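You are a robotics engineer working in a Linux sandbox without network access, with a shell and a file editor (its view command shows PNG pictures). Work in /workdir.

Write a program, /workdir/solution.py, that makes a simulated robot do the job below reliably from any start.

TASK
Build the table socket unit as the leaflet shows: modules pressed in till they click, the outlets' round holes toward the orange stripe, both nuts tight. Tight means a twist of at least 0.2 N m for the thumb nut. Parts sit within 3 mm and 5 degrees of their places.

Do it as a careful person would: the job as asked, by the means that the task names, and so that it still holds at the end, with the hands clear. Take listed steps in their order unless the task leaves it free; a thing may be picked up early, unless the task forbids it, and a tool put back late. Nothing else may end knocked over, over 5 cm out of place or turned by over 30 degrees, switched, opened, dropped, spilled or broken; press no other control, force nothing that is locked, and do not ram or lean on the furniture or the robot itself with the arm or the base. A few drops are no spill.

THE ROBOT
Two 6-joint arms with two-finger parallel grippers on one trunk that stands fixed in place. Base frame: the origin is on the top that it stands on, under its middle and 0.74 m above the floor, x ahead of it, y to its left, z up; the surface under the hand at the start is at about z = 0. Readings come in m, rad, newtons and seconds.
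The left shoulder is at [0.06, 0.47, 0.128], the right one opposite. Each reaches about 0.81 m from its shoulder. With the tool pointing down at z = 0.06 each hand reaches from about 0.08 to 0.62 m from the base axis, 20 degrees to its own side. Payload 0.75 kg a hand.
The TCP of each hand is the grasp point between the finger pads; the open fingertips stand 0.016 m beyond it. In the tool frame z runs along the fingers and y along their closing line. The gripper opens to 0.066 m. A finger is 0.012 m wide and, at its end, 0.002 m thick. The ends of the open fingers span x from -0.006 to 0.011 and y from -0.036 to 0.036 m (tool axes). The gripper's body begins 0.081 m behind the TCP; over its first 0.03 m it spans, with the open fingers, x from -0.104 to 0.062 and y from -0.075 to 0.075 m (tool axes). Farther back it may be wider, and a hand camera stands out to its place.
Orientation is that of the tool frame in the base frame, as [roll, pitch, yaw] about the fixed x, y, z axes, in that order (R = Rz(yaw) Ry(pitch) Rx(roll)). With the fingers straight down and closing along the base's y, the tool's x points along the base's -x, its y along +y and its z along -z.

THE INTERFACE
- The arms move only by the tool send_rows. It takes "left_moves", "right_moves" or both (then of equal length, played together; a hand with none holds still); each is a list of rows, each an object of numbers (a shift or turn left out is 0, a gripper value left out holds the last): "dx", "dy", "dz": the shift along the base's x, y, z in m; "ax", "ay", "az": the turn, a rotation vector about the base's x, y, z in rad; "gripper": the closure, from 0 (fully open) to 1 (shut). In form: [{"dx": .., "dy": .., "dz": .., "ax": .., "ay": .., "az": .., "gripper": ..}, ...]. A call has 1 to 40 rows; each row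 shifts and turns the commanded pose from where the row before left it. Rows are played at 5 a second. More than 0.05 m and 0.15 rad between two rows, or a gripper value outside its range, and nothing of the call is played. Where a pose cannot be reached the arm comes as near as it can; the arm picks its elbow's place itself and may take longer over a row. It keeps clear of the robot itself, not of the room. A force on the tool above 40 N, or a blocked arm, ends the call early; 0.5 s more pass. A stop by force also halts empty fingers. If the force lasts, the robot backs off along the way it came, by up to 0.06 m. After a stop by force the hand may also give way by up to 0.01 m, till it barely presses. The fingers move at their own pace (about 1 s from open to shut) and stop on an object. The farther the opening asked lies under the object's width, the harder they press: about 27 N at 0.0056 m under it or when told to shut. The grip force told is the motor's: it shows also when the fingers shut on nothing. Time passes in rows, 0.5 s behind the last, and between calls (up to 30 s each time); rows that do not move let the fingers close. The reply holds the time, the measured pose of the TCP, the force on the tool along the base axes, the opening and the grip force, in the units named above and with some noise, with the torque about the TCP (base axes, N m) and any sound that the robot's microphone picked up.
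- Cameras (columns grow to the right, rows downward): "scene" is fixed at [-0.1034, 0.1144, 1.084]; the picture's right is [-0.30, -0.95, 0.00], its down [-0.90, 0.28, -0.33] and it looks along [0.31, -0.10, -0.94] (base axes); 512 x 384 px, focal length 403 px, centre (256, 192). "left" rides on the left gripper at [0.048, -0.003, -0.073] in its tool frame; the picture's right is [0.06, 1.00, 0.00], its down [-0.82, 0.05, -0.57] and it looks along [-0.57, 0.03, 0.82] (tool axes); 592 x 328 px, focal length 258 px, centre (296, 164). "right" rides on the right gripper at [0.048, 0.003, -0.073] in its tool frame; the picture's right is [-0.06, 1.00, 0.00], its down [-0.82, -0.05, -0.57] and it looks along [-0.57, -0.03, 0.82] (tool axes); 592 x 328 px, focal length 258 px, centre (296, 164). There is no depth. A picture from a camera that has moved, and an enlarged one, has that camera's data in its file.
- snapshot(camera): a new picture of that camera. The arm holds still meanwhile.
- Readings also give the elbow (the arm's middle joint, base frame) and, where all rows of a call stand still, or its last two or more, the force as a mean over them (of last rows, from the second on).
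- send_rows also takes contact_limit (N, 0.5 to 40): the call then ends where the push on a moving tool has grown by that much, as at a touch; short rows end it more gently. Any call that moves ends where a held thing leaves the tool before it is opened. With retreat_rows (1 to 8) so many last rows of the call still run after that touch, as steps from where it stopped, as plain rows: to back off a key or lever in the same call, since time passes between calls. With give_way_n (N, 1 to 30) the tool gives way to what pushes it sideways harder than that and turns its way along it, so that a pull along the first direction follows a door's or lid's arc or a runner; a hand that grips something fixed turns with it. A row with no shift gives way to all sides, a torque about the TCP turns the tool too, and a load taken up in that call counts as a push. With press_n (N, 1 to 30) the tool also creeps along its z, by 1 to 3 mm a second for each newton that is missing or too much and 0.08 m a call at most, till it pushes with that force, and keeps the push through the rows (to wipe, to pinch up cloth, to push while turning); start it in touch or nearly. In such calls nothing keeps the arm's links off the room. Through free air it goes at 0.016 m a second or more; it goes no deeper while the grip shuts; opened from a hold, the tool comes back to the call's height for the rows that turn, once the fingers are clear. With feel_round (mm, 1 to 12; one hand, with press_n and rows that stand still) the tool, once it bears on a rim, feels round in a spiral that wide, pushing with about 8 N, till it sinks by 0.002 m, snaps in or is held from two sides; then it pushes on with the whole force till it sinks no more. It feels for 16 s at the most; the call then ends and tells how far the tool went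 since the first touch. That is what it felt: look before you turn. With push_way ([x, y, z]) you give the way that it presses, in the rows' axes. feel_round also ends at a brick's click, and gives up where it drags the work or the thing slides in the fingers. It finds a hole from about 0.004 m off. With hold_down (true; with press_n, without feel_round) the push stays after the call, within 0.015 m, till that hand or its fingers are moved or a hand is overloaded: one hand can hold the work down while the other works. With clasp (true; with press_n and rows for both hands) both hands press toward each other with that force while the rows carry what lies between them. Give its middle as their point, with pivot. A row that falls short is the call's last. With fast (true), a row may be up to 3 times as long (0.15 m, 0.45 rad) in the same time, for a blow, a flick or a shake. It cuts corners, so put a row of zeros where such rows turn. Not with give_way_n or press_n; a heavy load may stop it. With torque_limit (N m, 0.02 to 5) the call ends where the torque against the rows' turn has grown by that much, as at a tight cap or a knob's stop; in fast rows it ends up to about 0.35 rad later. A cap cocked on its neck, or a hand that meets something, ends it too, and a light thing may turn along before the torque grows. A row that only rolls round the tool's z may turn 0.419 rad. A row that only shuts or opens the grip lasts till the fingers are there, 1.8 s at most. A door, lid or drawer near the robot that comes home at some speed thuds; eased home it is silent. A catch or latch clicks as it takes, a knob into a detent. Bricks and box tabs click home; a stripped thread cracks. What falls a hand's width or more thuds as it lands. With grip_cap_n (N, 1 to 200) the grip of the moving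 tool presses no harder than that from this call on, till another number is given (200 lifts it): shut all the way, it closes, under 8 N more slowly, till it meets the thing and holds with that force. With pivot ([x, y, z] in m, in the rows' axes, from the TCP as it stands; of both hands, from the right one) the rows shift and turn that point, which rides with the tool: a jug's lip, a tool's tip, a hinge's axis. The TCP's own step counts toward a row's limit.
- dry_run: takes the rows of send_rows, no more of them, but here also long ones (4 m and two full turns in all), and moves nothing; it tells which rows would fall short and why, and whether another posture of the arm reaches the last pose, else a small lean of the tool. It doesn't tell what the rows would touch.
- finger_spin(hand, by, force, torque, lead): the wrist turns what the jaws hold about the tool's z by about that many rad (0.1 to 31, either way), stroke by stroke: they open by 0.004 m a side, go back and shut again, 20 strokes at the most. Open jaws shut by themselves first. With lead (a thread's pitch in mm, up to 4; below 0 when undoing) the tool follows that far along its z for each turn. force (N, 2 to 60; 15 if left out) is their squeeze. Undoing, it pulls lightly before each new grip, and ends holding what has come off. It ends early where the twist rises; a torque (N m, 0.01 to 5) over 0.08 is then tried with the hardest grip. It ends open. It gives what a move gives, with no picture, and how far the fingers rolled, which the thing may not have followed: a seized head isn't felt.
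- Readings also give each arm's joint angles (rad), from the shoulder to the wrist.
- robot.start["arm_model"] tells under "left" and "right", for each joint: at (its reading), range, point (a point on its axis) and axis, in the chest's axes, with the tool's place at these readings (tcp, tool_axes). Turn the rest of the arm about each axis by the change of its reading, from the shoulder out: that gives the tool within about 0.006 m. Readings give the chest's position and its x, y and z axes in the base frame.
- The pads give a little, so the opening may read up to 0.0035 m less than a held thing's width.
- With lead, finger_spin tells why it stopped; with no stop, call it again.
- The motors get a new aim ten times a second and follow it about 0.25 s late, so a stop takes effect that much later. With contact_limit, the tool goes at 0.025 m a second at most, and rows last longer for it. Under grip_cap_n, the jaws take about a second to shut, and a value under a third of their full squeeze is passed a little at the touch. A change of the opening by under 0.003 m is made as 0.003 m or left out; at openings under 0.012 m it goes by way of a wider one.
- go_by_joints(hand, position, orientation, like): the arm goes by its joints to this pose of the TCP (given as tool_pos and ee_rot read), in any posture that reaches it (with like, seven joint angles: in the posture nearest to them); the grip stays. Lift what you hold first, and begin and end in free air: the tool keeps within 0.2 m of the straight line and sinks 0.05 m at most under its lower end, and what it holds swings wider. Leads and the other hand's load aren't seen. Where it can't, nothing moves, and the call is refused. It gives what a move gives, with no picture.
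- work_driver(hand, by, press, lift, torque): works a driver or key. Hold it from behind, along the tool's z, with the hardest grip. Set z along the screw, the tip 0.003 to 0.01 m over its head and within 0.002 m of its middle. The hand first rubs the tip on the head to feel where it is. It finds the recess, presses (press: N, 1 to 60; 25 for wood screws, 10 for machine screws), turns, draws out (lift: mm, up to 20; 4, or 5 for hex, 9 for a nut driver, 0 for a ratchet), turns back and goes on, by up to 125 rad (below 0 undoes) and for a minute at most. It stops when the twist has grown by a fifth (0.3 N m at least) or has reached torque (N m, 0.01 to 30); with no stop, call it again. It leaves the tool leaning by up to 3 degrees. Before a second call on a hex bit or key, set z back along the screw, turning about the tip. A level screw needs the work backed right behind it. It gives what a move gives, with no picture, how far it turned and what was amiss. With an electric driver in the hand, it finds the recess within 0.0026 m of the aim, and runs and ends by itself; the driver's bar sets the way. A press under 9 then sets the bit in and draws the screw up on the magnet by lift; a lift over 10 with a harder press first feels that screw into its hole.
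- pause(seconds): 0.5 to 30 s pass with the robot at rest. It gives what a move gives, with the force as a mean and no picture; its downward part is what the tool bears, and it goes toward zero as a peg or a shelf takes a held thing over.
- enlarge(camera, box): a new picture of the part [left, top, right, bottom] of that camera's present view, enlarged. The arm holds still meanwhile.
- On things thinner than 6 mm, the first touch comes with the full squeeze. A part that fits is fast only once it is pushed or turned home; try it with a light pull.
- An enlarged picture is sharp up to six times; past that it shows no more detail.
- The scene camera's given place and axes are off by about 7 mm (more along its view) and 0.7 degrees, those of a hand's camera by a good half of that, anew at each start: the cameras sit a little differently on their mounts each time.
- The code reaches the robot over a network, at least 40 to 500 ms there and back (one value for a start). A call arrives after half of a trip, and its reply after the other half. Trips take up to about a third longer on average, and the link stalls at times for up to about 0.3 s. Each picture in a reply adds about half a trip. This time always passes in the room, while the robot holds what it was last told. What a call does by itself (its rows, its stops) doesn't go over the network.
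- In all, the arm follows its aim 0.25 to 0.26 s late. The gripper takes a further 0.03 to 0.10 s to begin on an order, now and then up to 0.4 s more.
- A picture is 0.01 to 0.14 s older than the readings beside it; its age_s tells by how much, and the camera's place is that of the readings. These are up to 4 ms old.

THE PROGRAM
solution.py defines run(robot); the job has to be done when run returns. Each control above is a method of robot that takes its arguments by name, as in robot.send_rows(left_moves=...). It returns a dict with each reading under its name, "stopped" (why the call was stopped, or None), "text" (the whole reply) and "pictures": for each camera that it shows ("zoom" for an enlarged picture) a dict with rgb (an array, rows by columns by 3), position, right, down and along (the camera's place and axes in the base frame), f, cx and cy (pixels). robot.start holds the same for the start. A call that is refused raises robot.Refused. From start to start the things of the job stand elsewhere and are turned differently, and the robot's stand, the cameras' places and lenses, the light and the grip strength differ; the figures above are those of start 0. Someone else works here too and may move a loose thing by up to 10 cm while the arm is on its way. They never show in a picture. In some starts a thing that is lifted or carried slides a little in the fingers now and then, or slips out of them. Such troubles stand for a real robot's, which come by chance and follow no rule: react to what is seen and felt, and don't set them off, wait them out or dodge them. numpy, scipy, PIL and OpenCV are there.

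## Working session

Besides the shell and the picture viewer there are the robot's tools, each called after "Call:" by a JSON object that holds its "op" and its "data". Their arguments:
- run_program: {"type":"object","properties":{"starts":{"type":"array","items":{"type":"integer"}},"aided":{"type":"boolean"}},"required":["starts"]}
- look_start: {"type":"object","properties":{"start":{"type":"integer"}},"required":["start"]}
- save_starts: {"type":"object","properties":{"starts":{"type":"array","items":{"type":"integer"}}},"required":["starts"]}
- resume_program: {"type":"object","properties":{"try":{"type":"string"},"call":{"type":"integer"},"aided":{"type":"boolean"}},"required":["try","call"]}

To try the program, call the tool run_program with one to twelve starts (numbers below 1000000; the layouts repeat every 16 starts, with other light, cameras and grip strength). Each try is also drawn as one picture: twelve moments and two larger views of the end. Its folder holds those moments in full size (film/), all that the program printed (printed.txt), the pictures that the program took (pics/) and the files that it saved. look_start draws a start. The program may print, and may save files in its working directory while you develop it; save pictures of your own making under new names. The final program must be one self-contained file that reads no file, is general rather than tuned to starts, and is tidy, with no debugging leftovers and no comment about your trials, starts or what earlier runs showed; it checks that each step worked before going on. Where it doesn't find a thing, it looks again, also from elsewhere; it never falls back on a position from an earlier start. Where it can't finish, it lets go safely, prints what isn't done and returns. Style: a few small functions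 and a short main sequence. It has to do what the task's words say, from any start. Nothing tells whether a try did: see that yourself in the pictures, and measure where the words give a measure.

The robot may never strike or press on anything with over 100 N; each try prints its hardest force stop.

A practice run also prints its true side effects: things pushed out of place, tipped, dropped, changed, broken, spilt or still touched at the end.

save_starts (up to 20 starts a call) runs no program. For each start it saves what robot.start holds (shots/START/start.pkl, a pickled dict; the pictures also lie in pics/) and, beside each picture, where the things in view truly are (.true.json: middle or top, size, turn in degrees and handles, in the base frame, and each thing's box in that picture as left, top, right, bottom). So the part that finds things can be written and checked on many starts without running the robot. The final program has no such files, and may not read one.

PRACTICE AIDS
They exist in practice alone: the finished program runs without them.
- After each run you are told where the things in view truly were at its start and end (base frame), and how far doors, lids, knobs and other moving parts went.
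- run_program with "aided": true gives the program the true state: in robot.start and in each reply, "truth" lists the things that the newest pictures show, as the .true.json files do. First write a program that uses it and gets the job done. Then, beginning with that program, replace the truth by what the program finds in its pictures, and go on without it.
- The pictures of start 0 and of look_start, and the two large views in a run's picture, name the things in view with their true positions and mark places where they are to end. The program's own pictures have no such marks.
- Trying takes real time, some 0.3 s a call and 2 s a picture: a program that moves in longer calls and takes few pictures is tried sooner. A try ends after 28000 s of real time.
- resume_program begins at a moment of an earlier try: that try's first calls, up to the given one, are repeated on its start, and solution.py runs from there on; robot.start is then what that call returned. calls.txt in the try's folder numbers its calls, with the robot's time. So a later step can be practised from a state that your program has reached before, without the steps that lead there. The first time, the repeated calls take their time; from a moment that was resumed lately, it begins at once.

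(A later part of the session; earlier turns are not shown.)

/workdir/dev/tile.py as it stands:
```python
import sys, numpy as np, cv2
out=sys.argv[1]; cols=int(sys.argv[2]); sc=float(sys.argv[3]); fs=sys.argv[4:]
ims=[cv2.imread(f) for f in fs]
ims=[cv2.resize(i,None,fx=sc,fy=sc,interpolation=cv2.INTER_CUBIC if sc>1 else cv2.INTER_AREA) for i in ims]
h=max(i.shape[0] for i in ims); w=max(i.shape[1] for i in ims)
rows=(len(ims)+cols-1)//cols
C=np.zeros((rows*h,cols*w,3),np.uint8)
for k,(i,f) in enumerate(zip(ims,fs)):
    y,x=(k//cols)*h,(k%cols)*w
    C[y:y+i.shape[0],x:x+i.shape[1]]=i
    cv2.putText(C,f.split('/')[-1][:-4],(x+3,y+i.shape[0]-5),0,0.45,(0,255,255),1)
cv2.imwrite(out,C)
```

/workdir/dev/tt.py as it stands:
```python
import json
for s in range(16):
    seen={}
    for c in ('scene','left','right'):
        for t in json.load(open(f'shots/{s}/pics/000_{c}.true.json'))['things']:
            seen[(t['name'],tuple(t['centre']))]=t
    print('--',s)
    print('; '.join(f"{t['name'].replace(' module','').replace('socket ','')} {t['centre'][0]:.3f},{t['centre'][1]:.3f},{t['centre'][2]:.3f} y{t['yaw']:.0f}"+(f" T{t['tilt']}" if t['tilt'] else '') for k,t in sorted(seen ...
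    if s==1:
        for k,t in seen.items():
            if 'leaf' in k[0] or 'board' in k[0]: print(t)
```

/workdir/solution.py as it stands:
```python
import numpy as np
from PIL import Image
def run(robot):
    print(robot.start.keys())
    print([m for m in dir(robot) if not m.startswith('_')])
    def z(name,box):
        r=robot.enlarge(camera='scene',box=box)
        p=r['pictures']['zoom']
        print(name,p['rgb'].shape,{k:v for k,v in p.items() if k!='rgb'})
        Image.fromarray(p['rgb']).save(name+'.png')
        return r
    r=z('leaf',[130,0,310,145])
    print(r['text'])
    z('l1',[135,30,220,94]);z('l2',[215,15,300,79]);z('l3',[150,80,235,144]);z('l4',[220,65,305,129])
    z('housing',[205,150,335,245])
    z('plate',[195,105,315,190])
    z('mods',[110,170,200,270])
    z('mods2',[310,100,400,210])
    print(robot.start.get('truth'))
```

View /workdir/dev/a.png

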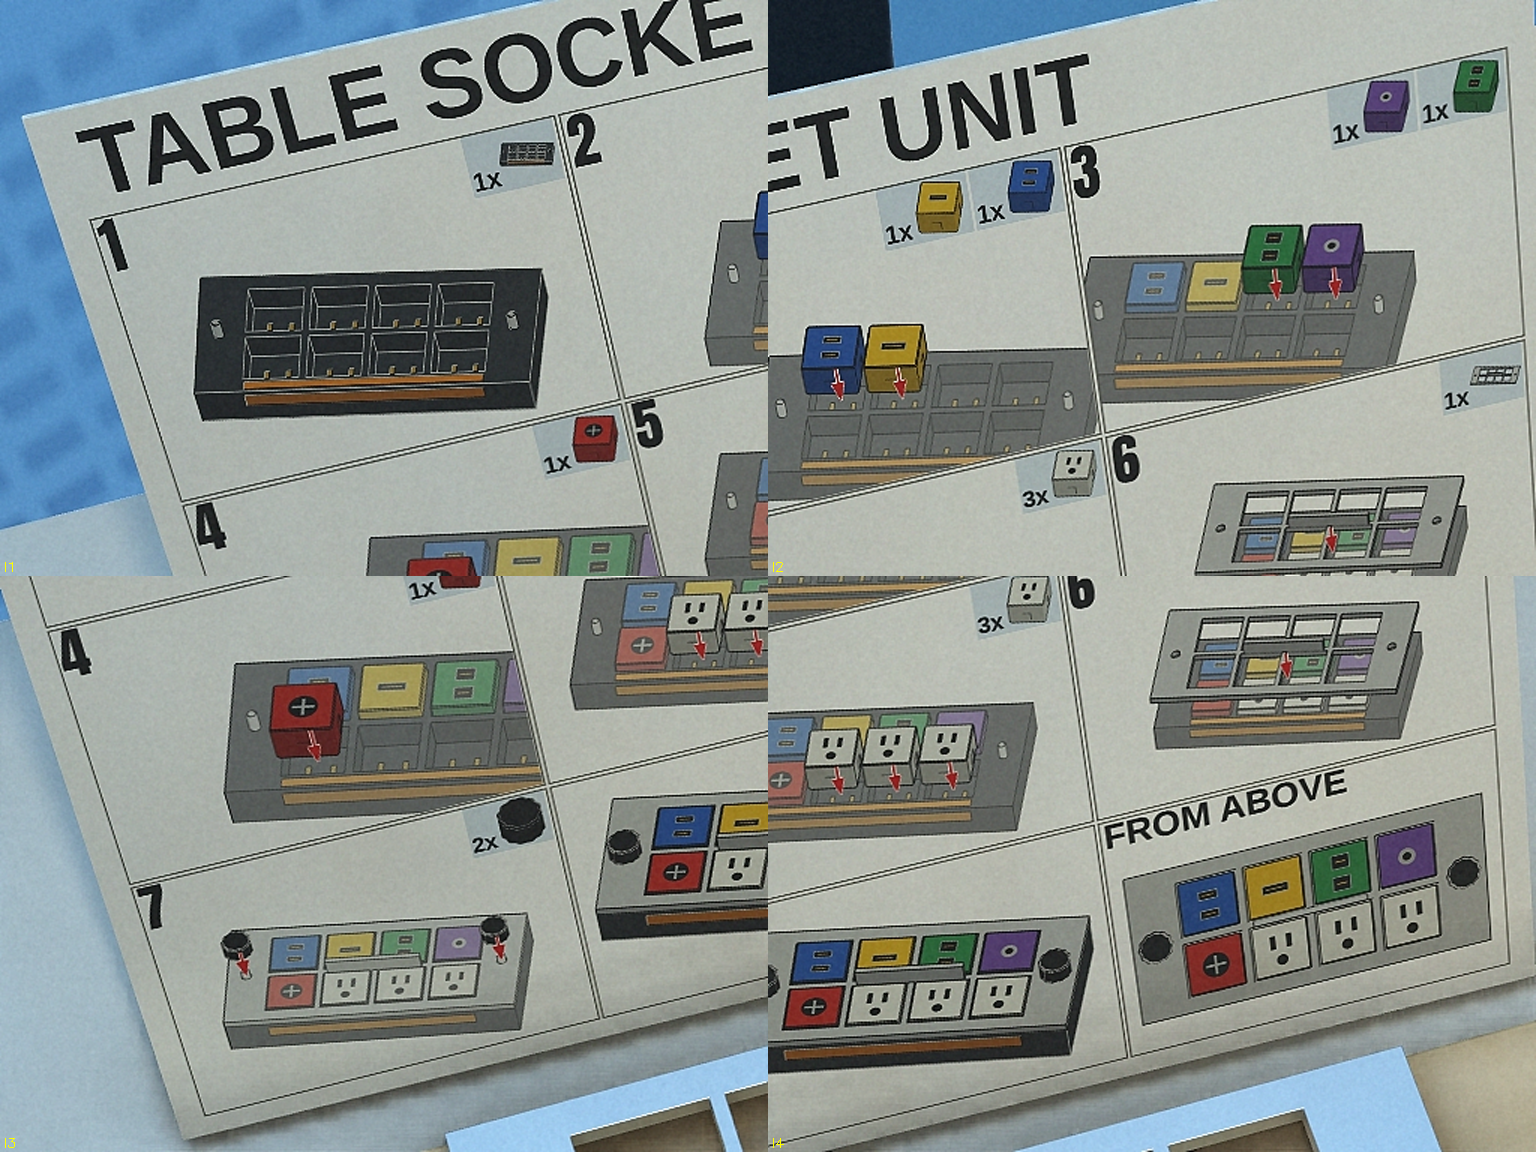

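View /workdir/dev/b.png

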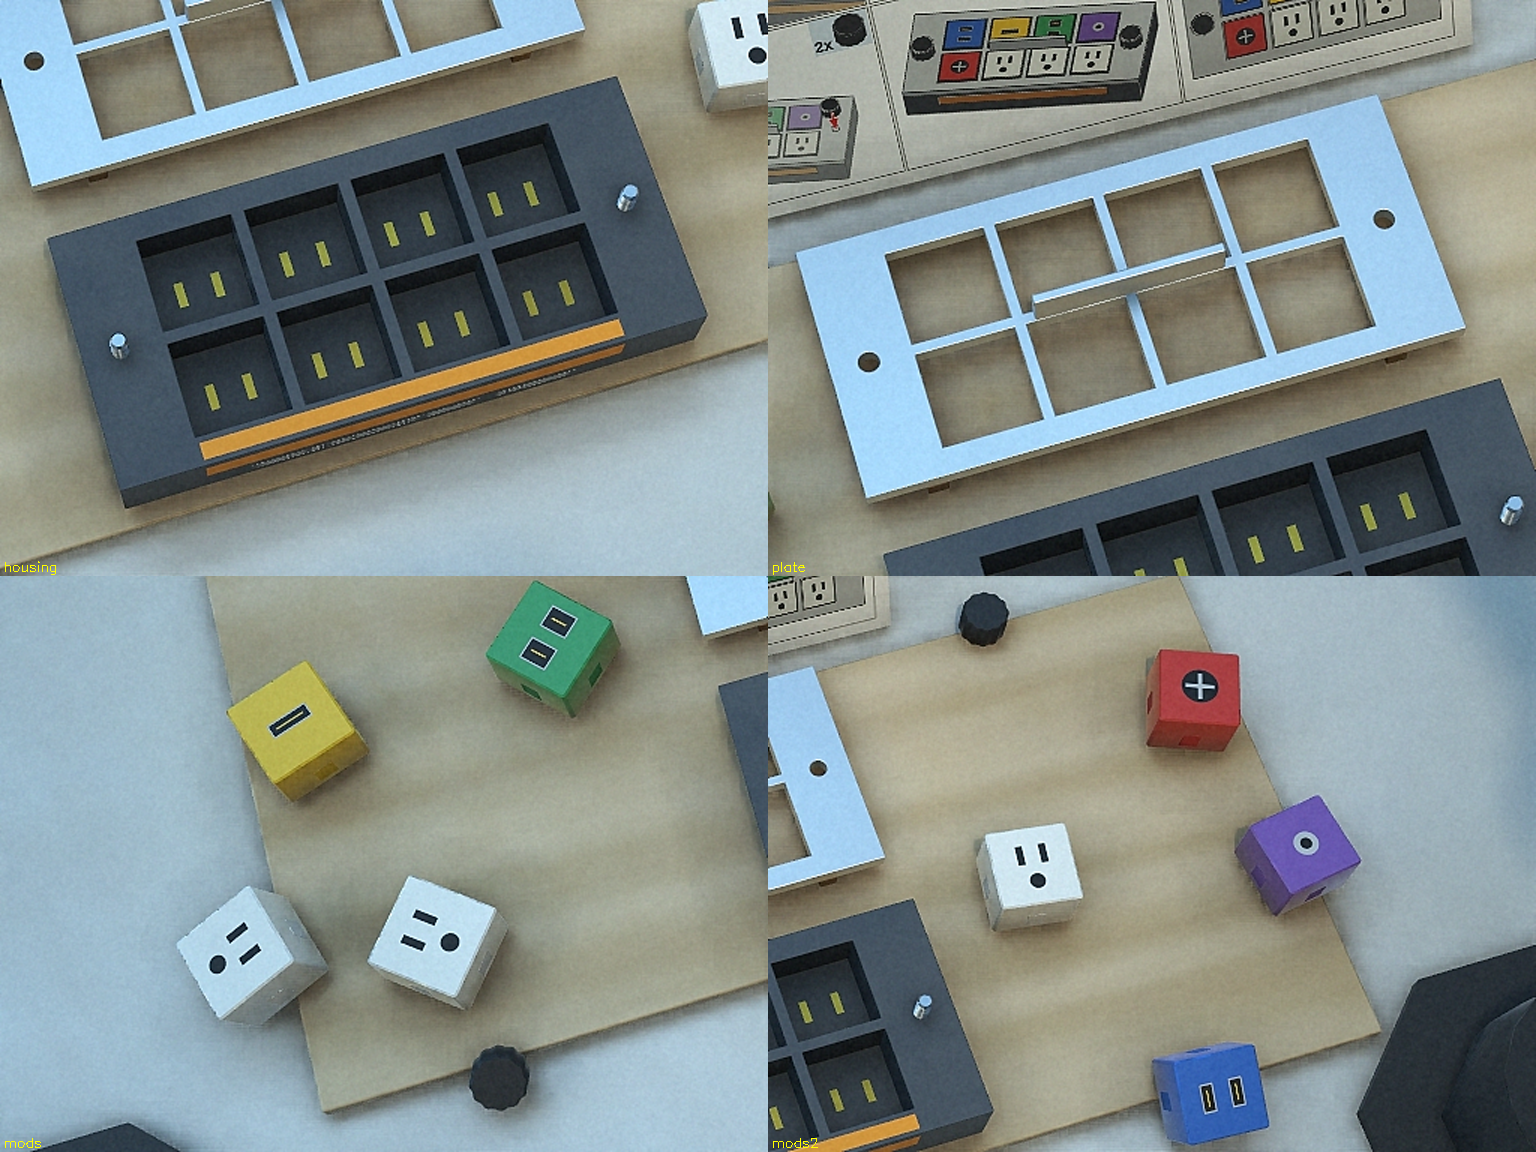

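```bash
cd /workdir
cat > dev/base.py <<'E'
import numpy as np, pickle, time
from scipy.spatial.transform import Rotation as Rot
LOG=[]
def call(robot,name,**kw):
    t=time.time()
    r=getattr(robot,name)(**kw)
    LOG.append((name,kw,r,time.time()-t))
    return r
def pose(r,h):
    return np.array(r[h+'_tool_pos']),Rot.from_euler('xyz',r[h+'_ee_rot'])
def down(yaw=0,tilt=0):
    return Rot.from_euler('z',yaw)*Rot.from_euler('y',np.pi+tilt)
def rows(d,rv,n=None,g=None,step=0.04):
    d=np.array(d,float);rv=np.array(rv,float)
    n=n or int(max(1,np.ceil(np.linalg.norm(d)/step),np.ceil(np.linalg.norm(rv)/0.14)))
    row=dict(zip(('dx','dy','dz','ax','ay','az'),map(float,np.r_[d,rv]/n)))
    if g is not None: row['gripper']=g
    return [row]*n
def last(): return [l[2] for l in LOG if 'left_tool_pos' in l[2]][-1]
def goto(robot,h,p,R,**kw):
    r=last() if LOG else robot.start
    p0,R0=pose(r,h)
    r=call(robot,'send_rows',**{h+'_moves':rows(p-p0,(R*R0.inv()).as_rotvec())},**kw)
    p1,R1=pose(r,h)
    print('goto',h,np.round(p,4),'err mm',np.round((p1-p)*1e3,1),'deg',np.round(np.degrees((R1*R.inv()).as_rotvec()),2),r['stopped'],r[h+'_ft_force'],list(r.get('pictures',{})),round(LOG[-1][3],1),r['clock'])
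    return r
def save(): pickle.dump(LOG,open('log.pkl','wb'))
E
cat dev/base.py > solution.py; cat >> solution.py <<'E'
def run(robot):
    h='left'
    r=goto(robot,h,np.array([0.27,0.02,0.25]),down())
    print(r['text']); print(r.keys())
    r=call(robot,'snapshot',camera=h); print(r['text'], r.keys(), LOG[-1][3])
    r=goto(robot,h,np.array([0.25,0.02,0.15]),down())
    call(robot,'snapshot',camera=h)
    r=goto(robot,h,np.array([0.25,0.02,0.10]),down())
    call(robot,'snapshot',camera=h)
    for ax in range(3):
        for s in [0.001]*6+[-0.001]*8+[0.003]*2+[-0.004]:
            p0,R0=pose(last(),h)
            d=np.zeros(3);d[ax]=s
            r=call(robot,'send_rows',left_moves=rows(d,[0,0,0]))
            p1,R1=pose(r,h)
            print(ax,s,np.round((p1-p0)*1e3,1),np.round(np.degrees((R1*R0.inv()).as_rotvec()),2),r[h+'_ft_force'],round(LOG[-1][3],1))
    for g in (0.33,0.6,1.0):
        r=call(robot,'send_rows',left_moves=[{'gripper':g}]); print(r['left_width'],r['left_gripper_force'])
        call(robot,'snapshot',camera=h)
    call(robot,'enlarge',camera=h,box=[222,90,370,172])
    r=call(robot,'send_rows',left_moves=[{'gripper':0}])
    r=goto(robot,h,np.array([0.25,0.02,0.15]),down(np.pi/2*0.6));call(robot,'snapshot',camera=h)
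    r=goto(robot,h,np.array([0.25,0.02,0.15]),down(-np.pi/2*0.6));call(robot,'snapshot',camera=h)
    r=goto(robot,h,np.array([0.40,0.02,0.15]),down());call(robot,'snapshot',camera=h)
    r=goto(robot,h,np.array([0.28,0.29,0.25]),down());call(robot,'snapshot',camera=h)
    r=goto(robot,h,np.array([0.325,0.232,0.11]),down());call(robot,'snapshot',camera=h)
    r=goto(robot,h,np.array([0.345,0.367,0.09]),down());call(robot,'snapshot',camera=h)
    save()
E
```

```text
(no output)
```

Call:
{"op": "run_program", "data": {"starts": [1], "aided": true}}

```text
start 1: the program ran to its end; ended at 63 s after 77 calls; force stops 0; side effects: none; picture: runs/004_start1/film.png
truly, at the start (base frame, m): socket housing middle [0.262, 0.022, 0.038], turned -90.0 degrees; face plate middle [0.423, 0.022, 0.03], turned -90.0 degrees; fuse module middle [0.22, -0.251, 0.027], turned -9.0 degrees; outlet module middle [0.252, 0.215, 0.027], turned 115.0 degrees; outlet module middle [0.325, -0.188, 0.027], turned -98.0 degrees; outlet module middle [0.432, 0.32, 0.027], turned 67.0 degrees; charger module middle [0.449, -0.305, 0.027], turned 69.0 degrees; video module middle [0.278, 0.401, 0.025], turned -75.0 degrees; network module middle [0.325, 0.232, 0.027], turned -104.0 degrees; audio module middle [0.332, -0.298, 0.027], turned 113.0 degrees; thumb nut middle [0.345, 0.367, 0.018], turned 105.0 degrees; thumb nut middle [0.468, -0.201, 0.018], turned 53.0 degrees; socket kit board middle [0.34, 0.022, 0.009], turned -90.0 degrees; socket unit leaflet middle [0.616, 0.045, 0.133], turned -89.0 degrees
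truly, at the end (base frame, m): socket housing middle [0.262, 0.022, 0.038], turned -90.0 degrees; face plate middle [0.423, 0.022, 0.03], turned -90.0 degrees; fuse module middle [0.22, -0.251, 0.027], turned -9.0 degrees; outlet module middle [0.252, 0.215, 0.027], turned 115.0 degrees; outlet module middle [0.325, -0.188, 0.027], turned -98.0 degrees; outlet module middle [0.432, 0.32, 0.027], turned 67.0 degrees; charger module middle [0.449, -0.305, 0.027], turned 69.0 degrees; video module middle [0.278, 0.401, 0.025], turned -75.0 degrees; network module middle [0.325, 0.232, 0.027], turned -104.0 degrees; audio module middle [0.332, -0.298, 0.027], turned 113.0 degrees; thumb nut middle [0.345, 0.367, 0.018], turned 105.0 degrees; thumb nut middle [0.468, -0.201, 0.018], turned 53.0 degrees; socket kit board middle [0.34, 0.022, 0.009], turned -90.0 degrees; socket unit leaflet middle [0.616, 0.045, 0.133], turned -89.0 degrees
] 0.5
1 -0.001 [0.  0.1 0.1] [0. 0. 0.] [1.0, -3.6, -0.8] 0.6
1 -0.001 [ 0.  -0.1  0.2] [-0.13 -0.   -0.  ] [-0.1, 0.0, -1.5] 0.4
1 -0.001 [ 0.3 -0.5  1. ] [-0.06 -0.12 -0.  ] [0.6, 1.4, -1.5] 0.4
1 -0.001 [ 0.2 -1.   1.6] [-0.23 -0.12 -0.  ] [-1.1, 2.1, -1.5] 0.6
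1 -0.001 [ 0.5 -0.8  2.1] [-0.06 -0.   -0.  ] [-0.8, 2.5, -0.9] 0.5
1 -0.001 [ 0.  -1.2  1.7] [-0.23 -0.12 -0.  ] [-1.0, 2.4, -0.4] 0.5
1 -0.001 [-0.2 -0.2  0.2] [-0.11 -0.   -0.  ] [-1.3, 3.2, -1.1] 0.5
1 -0.001 [ 0.7 -1.3  1.8] [-0.17 -0.12 -0.  ] [-2.9, 4.1, -0.5] 0.9
1 0.003 [ 0.  -0.1  0.1] [0. 0. 0.] [0.7, -0.8, 0.5] 0.5
1 0.003 [-1.2  2.4 -4.2] [0.4  0.23 0.  ] [1.4, -3.3, 0.4] 0.8
1 -0.004 [0.  0.2 0.4] [0.11 0.   0.  ] [-0.8, 3.3, -1.2] 0.8
2 0.001 [ 0.5 -1.   2. ] [-0.11 -0.12 -0.  ] [-0.4, 3.7, -1.8] 0.7
2 0.001 [0.  0.1 0.2] [-0.    0.11  0.  ] [-0.2, 1.0, -0.9] 0.5
2 0.001 [-0.1  0.3  0.7] [0.11 0.   0.  ] [-0.9, 1.8, -1.0] 0.6
2 0.001 [-0.2  0.   0.6] [0. 0. 0.] [-1.2, 2.8, -1.4] 0.7
2 0.001 [-0.2  0.   0.2] [0.06 0.   0.  ] [-1.1, 1.5, -2.1] 0.6
2 0.001 [-0.1 -0.2  1. ] [0. 0. 0.] [-0.7, 2.4, -1.4] 0.4
2 -0.001 [ 0.3 -0.9  1. ] [-0.17 -0.   -0.  ] [-1.4, 3.6, -0.8] 0.5
2 -0.001 [-0.2 -0.2  0.2] [0. 0. 0.] [0.0, 2.1, -0.6] 0.5
2 -0.001 [ 0.1 -0.3  0. ] [-0.11 -0.12 -0.  ] [0.3, 0.2, 0.2] 0.6
2 -0.001 [ 0.3 -0.8  0.1] [-0.23 -0.12 -0.  ] [-0.1, -1.2, 1.0] 0.4
2 -0.001 [ 0.1 -0.5 -0.1] [-0.06 -0.   -0.  ] [0.4, -2.2, 1.4] 0.6
2 -0.001 [ 0.   0.1 -1.3] [-0.12  0.06 -0.  ] [0.8, -1.3, 1.4] 0.5
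2 -0.001 [ 0.  -0.1 -0.2] [ 0.   -0.11 -0.  ] [-0.3, 0.3, 1.0] 0.5
2 -0.001 [-0.1 -0.2 -0.9] [-0.11 -0.   -0.  ] [0.7, -2.4, 1.6] 0.7
2 0.003 [-0.2  1.1 -0.1] [0.34 0.12 0.  ] [-0.2, -0.4, -0.6] 0.5
2 0.003 [-0.9  1.5 -0.1] [0.4  0.18 0.  ] [0.7, 1.7, -1.4] 0.5
2 -0.004 [ 0.6 -1.   0. ] [-0.23 -0.12 -0.  ] [1.1, -0.8, 0.8] 0.6
0.044 0.1
0.026 0.1
0.0 19.3
goto left [0.25 0.02 0.15] err mm [0.8 0.4 1.6] deg [ 0.52 -0.84  0.  ] None [-2.0, 5.3, -1.0] [] 1.6 51.3
goto left [0.25 0.02 0.15] err mm [-1.7 -0.7  0.9] deg [0.75 1.3  0.4 ] None [-3.5, 4.5, -1.1] [] 1.8 54.8
goto left [0.4  0.02 0.15] err mm [-2.9  0.  -4.3] deg [ 0.72 -0.12 -1.41] None [-3.4, 4.1, -0.8] [] 1.1 56.9
goto left [0.28 0.29 0.25] err mm [ 3.4 -1.3  4.7] deg [-0.61 -0.29  0.38] None [1.4, -1.7, 2.5] [] 1.3 59.4
goto left [0.325 0.232 0.11 ] err mm [-2.4  3.2  5.4] deg [-0.32 -0.46 -0.21] None [0.7, -0.4, 1.4] [] 1.0 61.1
goto left [0.345 0.367 0.09 ] err mm [-2.7  0.  -6.3] deg [0.49 1.03 0.09] None [3.2, -1.7, 0.5] [] 0.8 62.6
```

```bash
cd /workdir; d=$(ls -d runs/* | tail -1); cat $d/printed.txt | cut -c1-400; ls $d/pics | grep png
```

```text
goto left [0.27 0.02 0.25] err mm [-1.3 -6.9 -8.1] deg [ 0.78  0.28 -0.44] None [4.3, -7.3, 2.5] [] 0.8 1.2
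clock: 1.2
left_tool_pos: [0.2687, 0.0131, 0.2419]
left_ee_rot: [3.128, -0.005, 3.134]
left_ft_force: [4.3, -7.3, 2.5]
left_wrist_torque: [0.02, 0.05, -0.04]
left_width: 0.066
left_gripper_force: 0.1
left_joint angles: [1.141, 0.63, 0.0, 0.578, 0.0, 1.948, 1.134]
left_elbow: [0.1529, 0.2649, 0.335]
right_tool_pos: [0.3239, -0.2651, 0.2931]
right_ee_rot: [-3.133, -0.011, 3.142]
right_ft_force: [0.1, 0.5, 0.6]
right_wrist_torque: [0.05, 0.04, 0.04]
right_width: 0.066
right_gripper_force: 0.1
right_joint angles: [0.661, -0.054, 0.0, 1.417, 0.0, 1.792, 0.66]
right_elbow: [0.094, -0.443, 0.431]
left joints allow a turn about the tool's z of: [4.189, -1.92]
chest position: [0.0001, 0.0, 0.1279]
chest axes: [[1.0, 0.0, 0.0], [0.0, 1.0, 0.0], [0.0, 0.0, 1.0]]
dict_keys(['stopped', 'text', 'clock', 'left_tool_pos', 'left_ee_rot', 'left_ft_force', 'left_wrist_torque', 'left_width', 'left_gripper_force', 'left_joint angles', 'left_elbow', 'right_tool_pos', 'right_ee_rot', 'right_ft_force', 'right_wrist_torque', 'right_width', 'right_gripper_force', 'right_joint angles', 'right_elbow', "left joints allow a turn about the tool's z of", 'chest position', 'ch
taken dict_keys(['stopped', 'text', 'taken', 'truth', 'pictures']) 0.7873682975769043
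goto left [0.25 0.02 0.15] err mm [-0.6  5.8  3. ] deg [ 0.21 -0.17 -0.02] None [1.9, -5.0, 1.0] [] 1.0 2.6
goto left [0.25 0.02 0.1 ] err mm [ 0.3  2.9 13.8] deg [-1.41 -0.92  0.48] None [0.5, -1.3, 1.0] [] 0.8 3.7
0 0.001 [ 0.  -0.2 -2.8] [0.23 0.12 0.  ] [0.0, 0.9, 1.3] 0.7
0 0.001 [1.1 0.4 0. ] [0.   0.   0.11] [-0.6, 0.4, 0.5] 0.5
0 0.001 [ 0.3  0.2 -0.1] [0. 0. 0.] [-1.0, 1.2, 0.9] 0.7
0 0.001 [ 0.4  0.2 -1.3] [0.06 0.12 0.  ] [-1.2, 2.9, -0.6] 0.5
0 0.001 [ 0.6  0.2 -1.4] [ 0.23  0.   -0.11] [-1.8, 3.4, -0.4] 0.7
0 0.001 [ 1.5  0.7 -0.1] [ 0.   -0.    0.11] [-1.6, 2.9, 0.1] 0.7
0 -0.001 [ 0.  -0.1  0.1] [0. 0. 0.] [-1.7, 2.6, 0.0] 0.7
0 -0.001 [0. 0. 0.] [0. 0. 0.] [-1.2, 3.5, -0.3] 0.7
0 -0.001 [-0.3 -0.2  0. ] [-0.    0.   -0.11] [-0.4, 0.7, 0.4] 0.7
0 -0.001 [-0.1 -0.2  0. ] [0. 0. 0.] [-0.9, 0.1, 1.2] 0.7
0 -0.001 [-1.  -0.2  0. ] [0. 0. 0.] [0.3, 0.3, 0.6] 0.5
0 -0.001 [-1.   0.1 -0.6] [ 0.06  0.12 -0.11] [0.8, -2.7, 1.0] 0.5
0 -0.001 [-0.8 -0.2 -0.3] [-0.    0.    0.11] [1.0, -1.9, 0.5] 0.6
0 -0.001 [-1.9  0.2 -1.1] [0.11 0.12 0.  ] [1.5, -3.8, 0.9] 0.5
0 0.003 [ 1.1  0.5 -0.3] [0.11 0.   0.12] [0.2, 0.7, -0.5] 0.4
0 0.003 [1.7 0.5 0.2] [-0.11 -0.   -0.  ] [-0.2, 1.8, -0.3] 0.5
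0 -0.004 [-0.3 -0.2  0. ] [-0.   -0.   -0.11] [-0.2, -0.7, 0.2] 0.7
1 0.001 [-0.6  0.2 -0.2] [0.11 0.   0.  ] [1.3, -2.8, 0.6] 0.5
1 0.001 [-0.2  0.7 -1.7] [ 0.12 -0.06  0.  ] [1.2, -2.9, -0.3] 0.5
1 0.001 [-0.3  0.9 -1.1] [0.11 0.12 0.  ] [2.0, -4.2, 0.4] 0.5
1 0.001 [-0.3  0.6 -0.8] [0.11 0.   0.  ] [1.2, -4.5, 0.6] 0.6
1 0.001 [-0.3  0.8 -1.4] [0.17 0.12 0.  ] [1.9, -5.9, -0.4] 0.6
1 0.001 [ 0.3  1.7 -2. ] [0.18 0.12 0.  ] [2.8, -5.3, 0.7] 0.5
1 -0.001 [0.  0.1 0.1] [0. 0. 0.] [1.0, -3.6, -0.8] 0.6
1 -0.001 [ 0.  -0.1  0.2] [-0.13 -0.   -0.  ] [-0.1, 0.0, -1.5] 0.4
1 -0.001 [ 0.3 -0.5  1. ] [-0.06 -0.12 -0.  ] [0.6, 1.4, -1.5] 0.4
1 -0.001 [ 0.2 -1.   1.6] [-0.23 -0.12 -0.  ] [-1.1, 2.1, -1.5] 0.6
1 -0.001 [ 0.5 -0.8  2.1] [-0.06 -0.   -0.  ] [-0.8, 2.5, -0.9] 0.5
1 -0.001 [ 0.  -1.2  1.7] [-0.23 -0.12 -0.  ] [-1.0, 2.4, -0.4] 0.5
1 -0.001 [-0.2 -0.2  0.2] [-0.11 -0.   -0.  ] [-1.3, 3.2, -1.1] 0.5
1 -0.001 [ 0.7 -1.3  1.8] [-0.17 -0.12 -0.  ] [-2.9, 4.1, -0.5] 0.9
1 0.003 [ 0.  -0.1  0.1] [0. 0. 0.] [0.7, -0.8, 0.5] 0.5
1 0.003 [-1.2  2.4 -4.2] [0.4  0.23 0.  ] [1.4, -3.3, 0.4] 0.8
1 -0.004 [0.  0.2 0.4] [0.11 0.   0.  ] [-0.8, 3.3, -1.2] 0.8
2 0.001 [ 0.5 -1.   2. ] [-0.11 -0.12 -0.  ] [-0.4, 3.7, -1.8] 0.7
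2 0.001 [0.  0.1 0.2] [-0.    0.11  0.  ] [-0.2, 1.0, -0.9] 0.5
2 0.001 [-0.1  0.3  0.7] [0.11 0.   0.  ] [-0.9, 1.8, -1.0] 0.6
2 0.001 [-0.2  0.   0.6] [0. 0. 0.] [-1.2, 2.8, -1.4] 0.7
2 0.001 [-0.2  0.   0.2] [0.06 0.   0.  ] [-1.1, 1.5, -2.1] 0.6
2 0.001 [-0.1 -0.2  1. ] [0. 0. 0.] [-0.7, 2.4, -1.4] 0.4
2 -0.001 [ 0.3 -0.9  1. ] [-0.17 -0.   -0.  ] [-1.4, 3.6, -0.8] 0.5
2 -0.001 [-0.2 -0.2  0.2] [0. 0. 0.] [0.0, 2.1, -0.6] 0.5
2 -0.001 [ 0.1 -0.3  0. ] [-0.11 -0.12 -0.  ] [0.3, 0.2, 0.2] 0.6
2 -0.001 [ 0.3 -0.8  0.1] [-0.23 -0.12 -0.  ] [-0.1, -1.2, 1.0] 0.4
2 -0.001 [ 0.1 -0.5 -0.1] [-0.06 -0.   -0.  ] [0.4, -2.2, 1.4] 0.6
2 -0.001 [ 0.   0.1 -1.3] [-0.12  0.06 -0.  ] [0.8, -1.3, 1.4] 0.5
2 -0.001 [ 0.  -0.1 -0.2] [ 0.   -0.11 -0.  ] [-0.3, 0.3, 1.0] 0.5
2 -0.001 [-0.1 -0.2 -0.9] [-0.11 -0.   -0.  ] [0.7, -2.4, 1.6] 0.7
2 0.003 [-0.2  1.1 -0.1] [0.34 0.12 0.  ] [-0.2, -0.4, -0.6] 0.5
2 0.003 [-0.9  1.5 -0.1] [0.4  0.18 0.  ] [0.7, 1.7, -1.4] 0.5
2 -0.004 [ 0.6 -1.   0. ] [-0.23 -0.12 -0.  ] [1.1, -0.8, 0.8] 0.6
0.044 0.1
0.026 0.1
0.0 19.3
goto left [0.25 0.02 0.15] err mm [0.8 0.4 1.6] deg [ 0.52 -0.84  0.  ] None [-2.0, 5.3, -1.0] [] 1.6 51.3
goto left [0.25 0.02 0.15] err mm [-1.7 -0.7  0.9] deg [0.75 1.3  0.4 ] None [-3.5, 4.5, -1.1] [] 1.8 54.8
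goto left [0.4  0.02 0.15] err mm [-2.9  0.  -4.3] deg [ 0.72 -0.12 -1.41] None [-3.4, 4.1, -0.8] [] 1.1 56.9
goto left [0.28 0.29 0.25] err mm [ 3.4 -1.3  4.7] deg [-0.61 -0.29  0.38] None [1.4, -1.7, 2.5] [] 1.3 59.4
goto left [0.325 0.232 0.11 ] err mm [-2.4  3.2  5.4] deg [-0.32 -0.46 -0.21] None [0.7, -0.4, 1.4] [] 1.0 61.1
goto left [0.345 0.367 0.09 ] err mm [-2.7  0.  -6.3] deg [0.49 1.03 0.09] None [3.2, -1.7, 0.5] [] 0.8 62.6
000_left.png
000_right.png
000_scene.png
002_left.png
004_left.png
006_left.png
067_left.png
069_left.png
071_left.png
072_zoom.png
076_left.png
079_left.png
081_left.png
083_left.png
086_left.png
088_left.png
```

```bash
cd /workdir/runs/004_start1/pics; python3 ../../../dev/tile.py ../../../dev/a.png 3 1 002_left.png 004_left.png 006_left.png 067_left.png 069_left.png 071_left.png 072_zoom.png 076_left.png 079_left.png 081_left.png 083_left.png 086_left.png 088_left.png
```

```text
(no output)
```

View /workdir/dev/a.png

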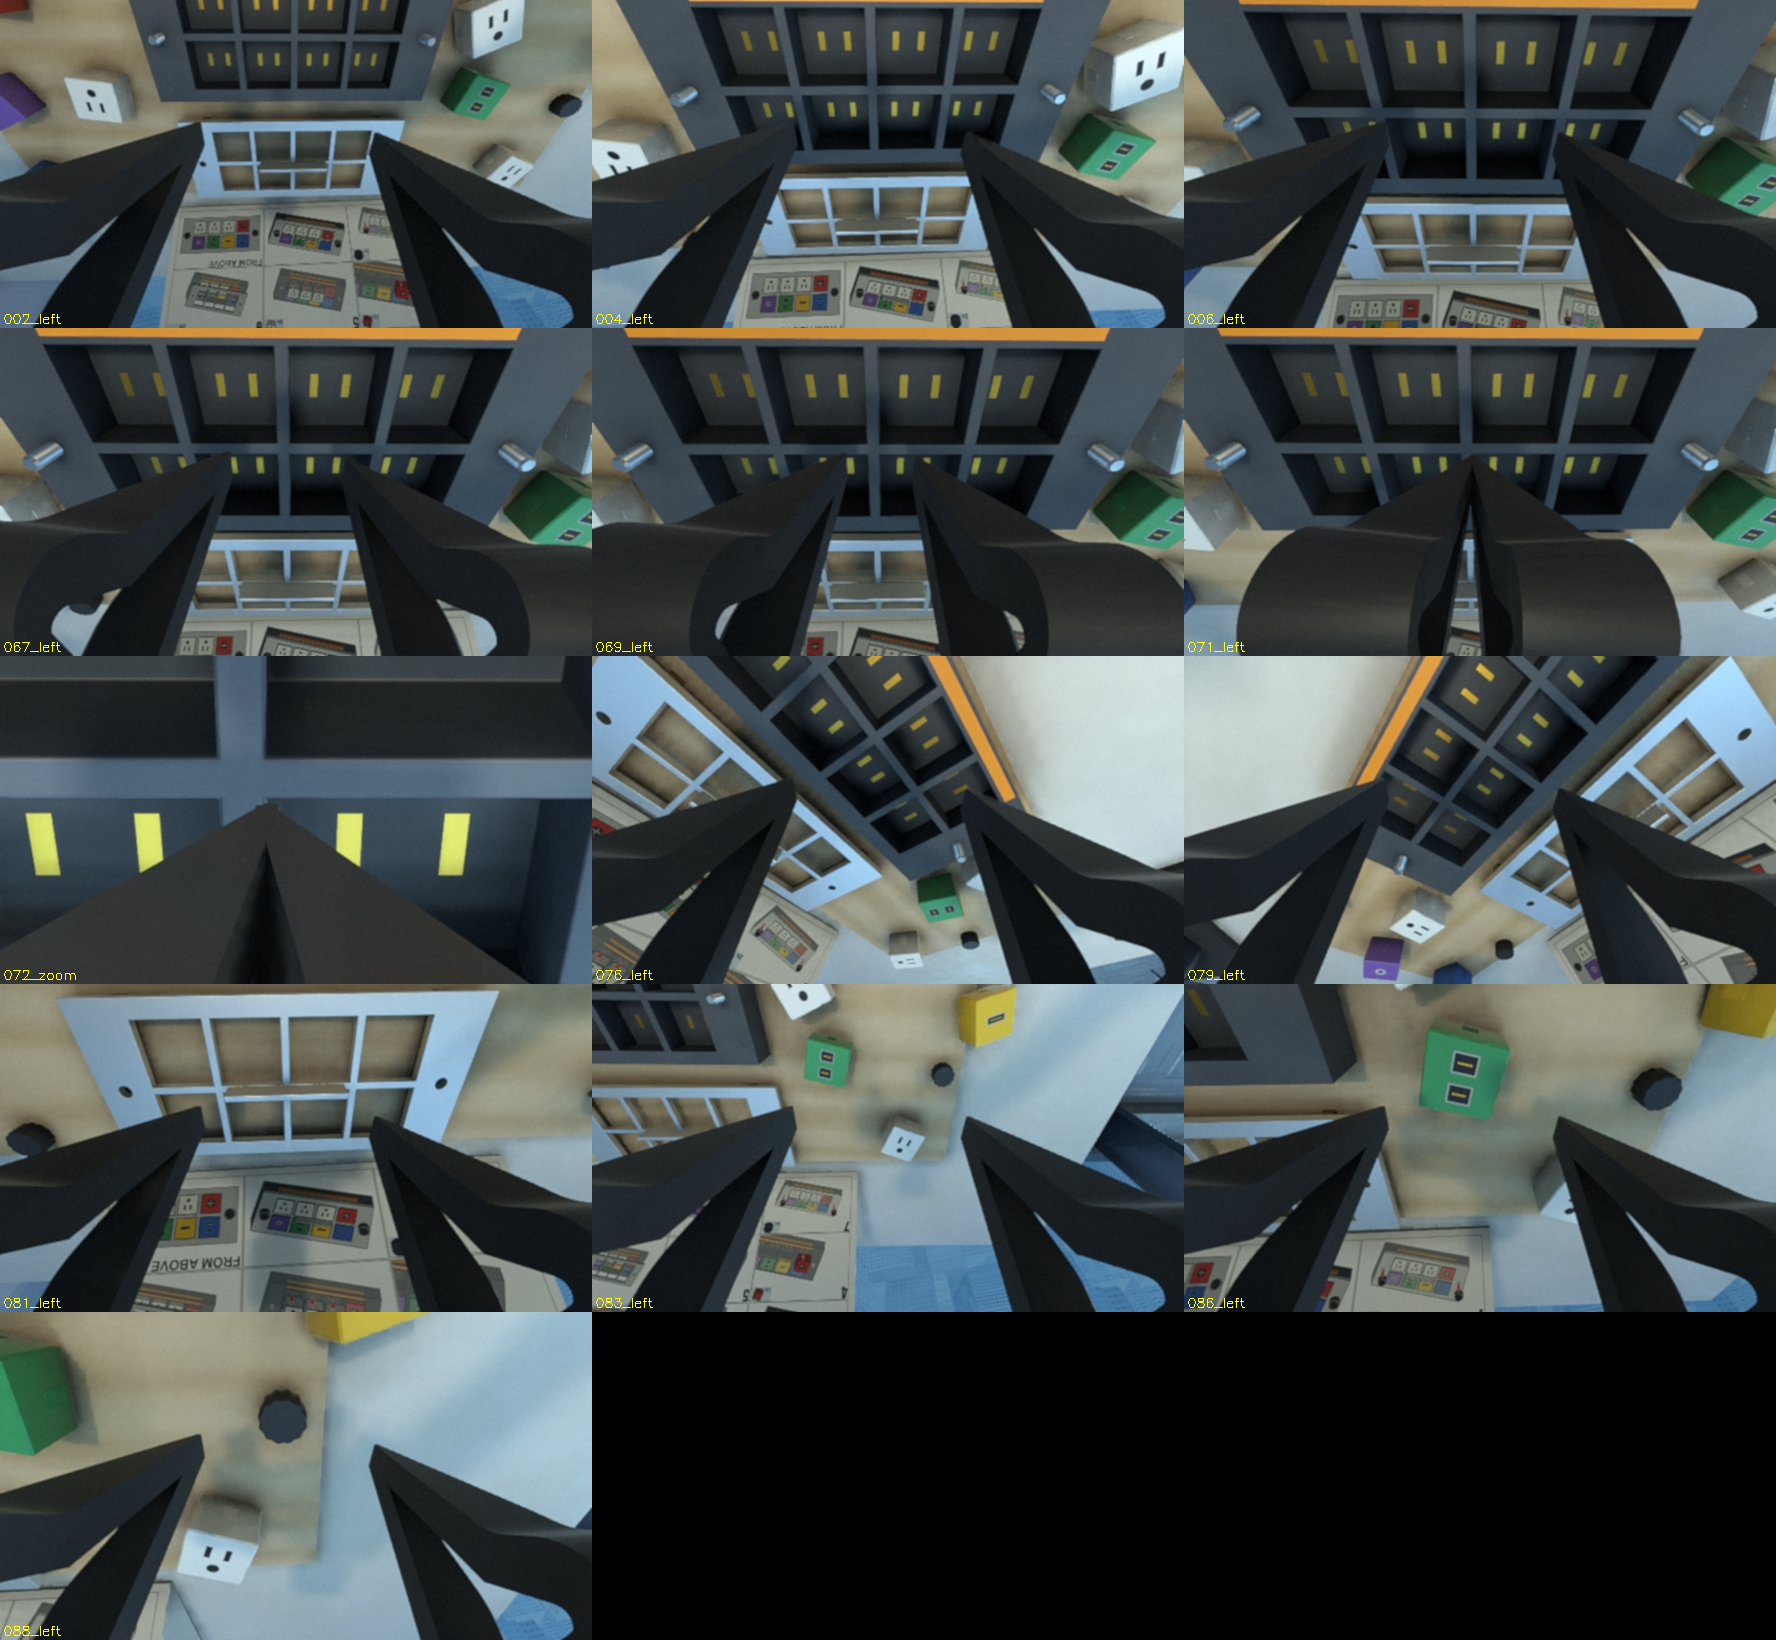

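```bash
cd /workdir; cat > dev/g1.py <<'E'
import json, numpy as np, cv2
from scipy.optimize import least_squares
from scipy.spatial.transform import Rotation as Rot
def cam(f):
    j=json.load(open(f)); return j
def back(j,uv,z):
    R=np.array([j['right'],j['down'],j['along']]).T
    d=R@np.array([(uv[0]-j['cx'])/j['f'],(uv[1]-j['cy'])/j['f'],1])
    p=np.array(j['position']); return p+d*(z-p[2])/d[2]
j=cam('runs/003_start0/pics/006_zoom.json')
pts=dict(c=[(47,239),(617,78),(706,316),(122,492)],b1=[(136,242),(233,215),(259,304),(163,331)],b4=[(455,150),(549,124),(579,211),(484,238)],f1=[(167,343),(263,316),(291,408),(198,436)],st=[(199,444),(618,319),(624,335),(204,461)],stud=[(121,353),(624,204)])
P={k:np.array([back(j,np.array(p)/1.5,0.041) for p in v]) for k,v in pts.items()}
c=P['c'].mean(0); ex=(P['c'][1]+P['c'][2]-P['c'][0]-P['c'][3]); ex/=np.linalg.norm(ex); ey=np.cross([0,0,1],ex)
print(c,ex)
for k,v in P.items(): print(k,np.round(np.c_[(v-c)@ex,(v-c)@ey]*1e3,1).tolist())
ct=[(181,295),(218,284),(495,204),(531,193),(212,398),(250,386),(530,303),(567,292)]
for z in (0.013,0.015):
    v=np.array([back(j,np.array(p)/1.5,z) for p in ct]);print(z,np.round(np.c_[(v-c)@ex,(v-c)@ey]*1e3,1).tolist())
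j=cam('runs/003_start0/pics/007_zoom.json')
pts=dict(c=[(795,251),(1379,96),(1466,327),(866,497)],b1=[(886,257),(983,230),(1011,318),(912,346)],b4=[(1213,166),(1308,140),(1338,226),(1243,253)],f1=[(916,355),(1014,327),(1043,417),(944,447)],hole=[(869,362),(1384,219)])
P={k:np.array([back(j,(np.array(p)-[768,0])/1.5,0.022) for p in v]) for k,v in pts.items()}
c=P['c'].mean(0); ex=(P['c'][1]+P['c'][2]-P['c'][0]-P['c'][3]); ex/=np.linalg.norm(ex); ey=np.cross([0,0,1],ex)
print(c,ex)
for k,v in P.items(): print(k,np.round(np.c_[(v-c)@ex,(v-c)@ey]*1e3,1).tolist())
E
python3 dev/g1.py
```

```text
[ 0.21985872 -0.02366793  0.041     ] [-0.00805304 -0.99996757  0.        ]
c [[-140.2, 63.0], [140.1, 62.0], [139.4, -62.0], [-139.3, -63.0]]
b1 [[-101.1, 49.5], [-54.2, 49.1], [-55.2, 3.8], [-101.0, 4.2]]
b4 [[54.9, 49.6], [101.5, 49.2], [100.6, 3.6], [54.0, 4.0]]
f1 [[-100.8, -1.9], [-55.1, -2.3], [-55.6, -48.0], [-99.5, -48.2]]
st [[-100.2, -51.9], [100.3, -51.5], [100.4, -59.6], [-100.2, -60.1]]
stud [[-122.2, -0.3], [121.8, 0.8]]
0.013 [[-87.0, 27.7], [-68.7, 27.8], [69.6, 27.6], [87.9, 27.9], [-87.2, -25.1], [-68.6, -24.7], [69.5, -24.5], [88.1, -24.5]]
0.015 [[-87.1, 27.0], [-68.9, 27.1], [69.2, 27.0], [87.5, 27.2], [-87.3, -25.7], [-68.8, -25.3], [69.2, -25.1], [87.6, -25.0]]
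[ 0.38028102 -0.02435316  0.022     ] [-0.01241846 -0.99992289  0.        ]
c [[-140.1, 62.6], [139.6, 61.5], [140.0, -61.5], [-139.5, -62.6]]
b1 [[-101.2, 47.7], [-55.3, 48.1], [-55.0, 2.0], [-101.3, 1.6]]
b4 [[54.9, 49.0], [100.9, 49.1], [100.5, 3.2], [54.8, 2.7]]
f1 [[-100.7, -3.2], [-54.9, -2.6], [-54.5, -48.5], [-100.4, -49.7]]
hole [[-121.8, -0.4], [121.7, 0.5]]
```

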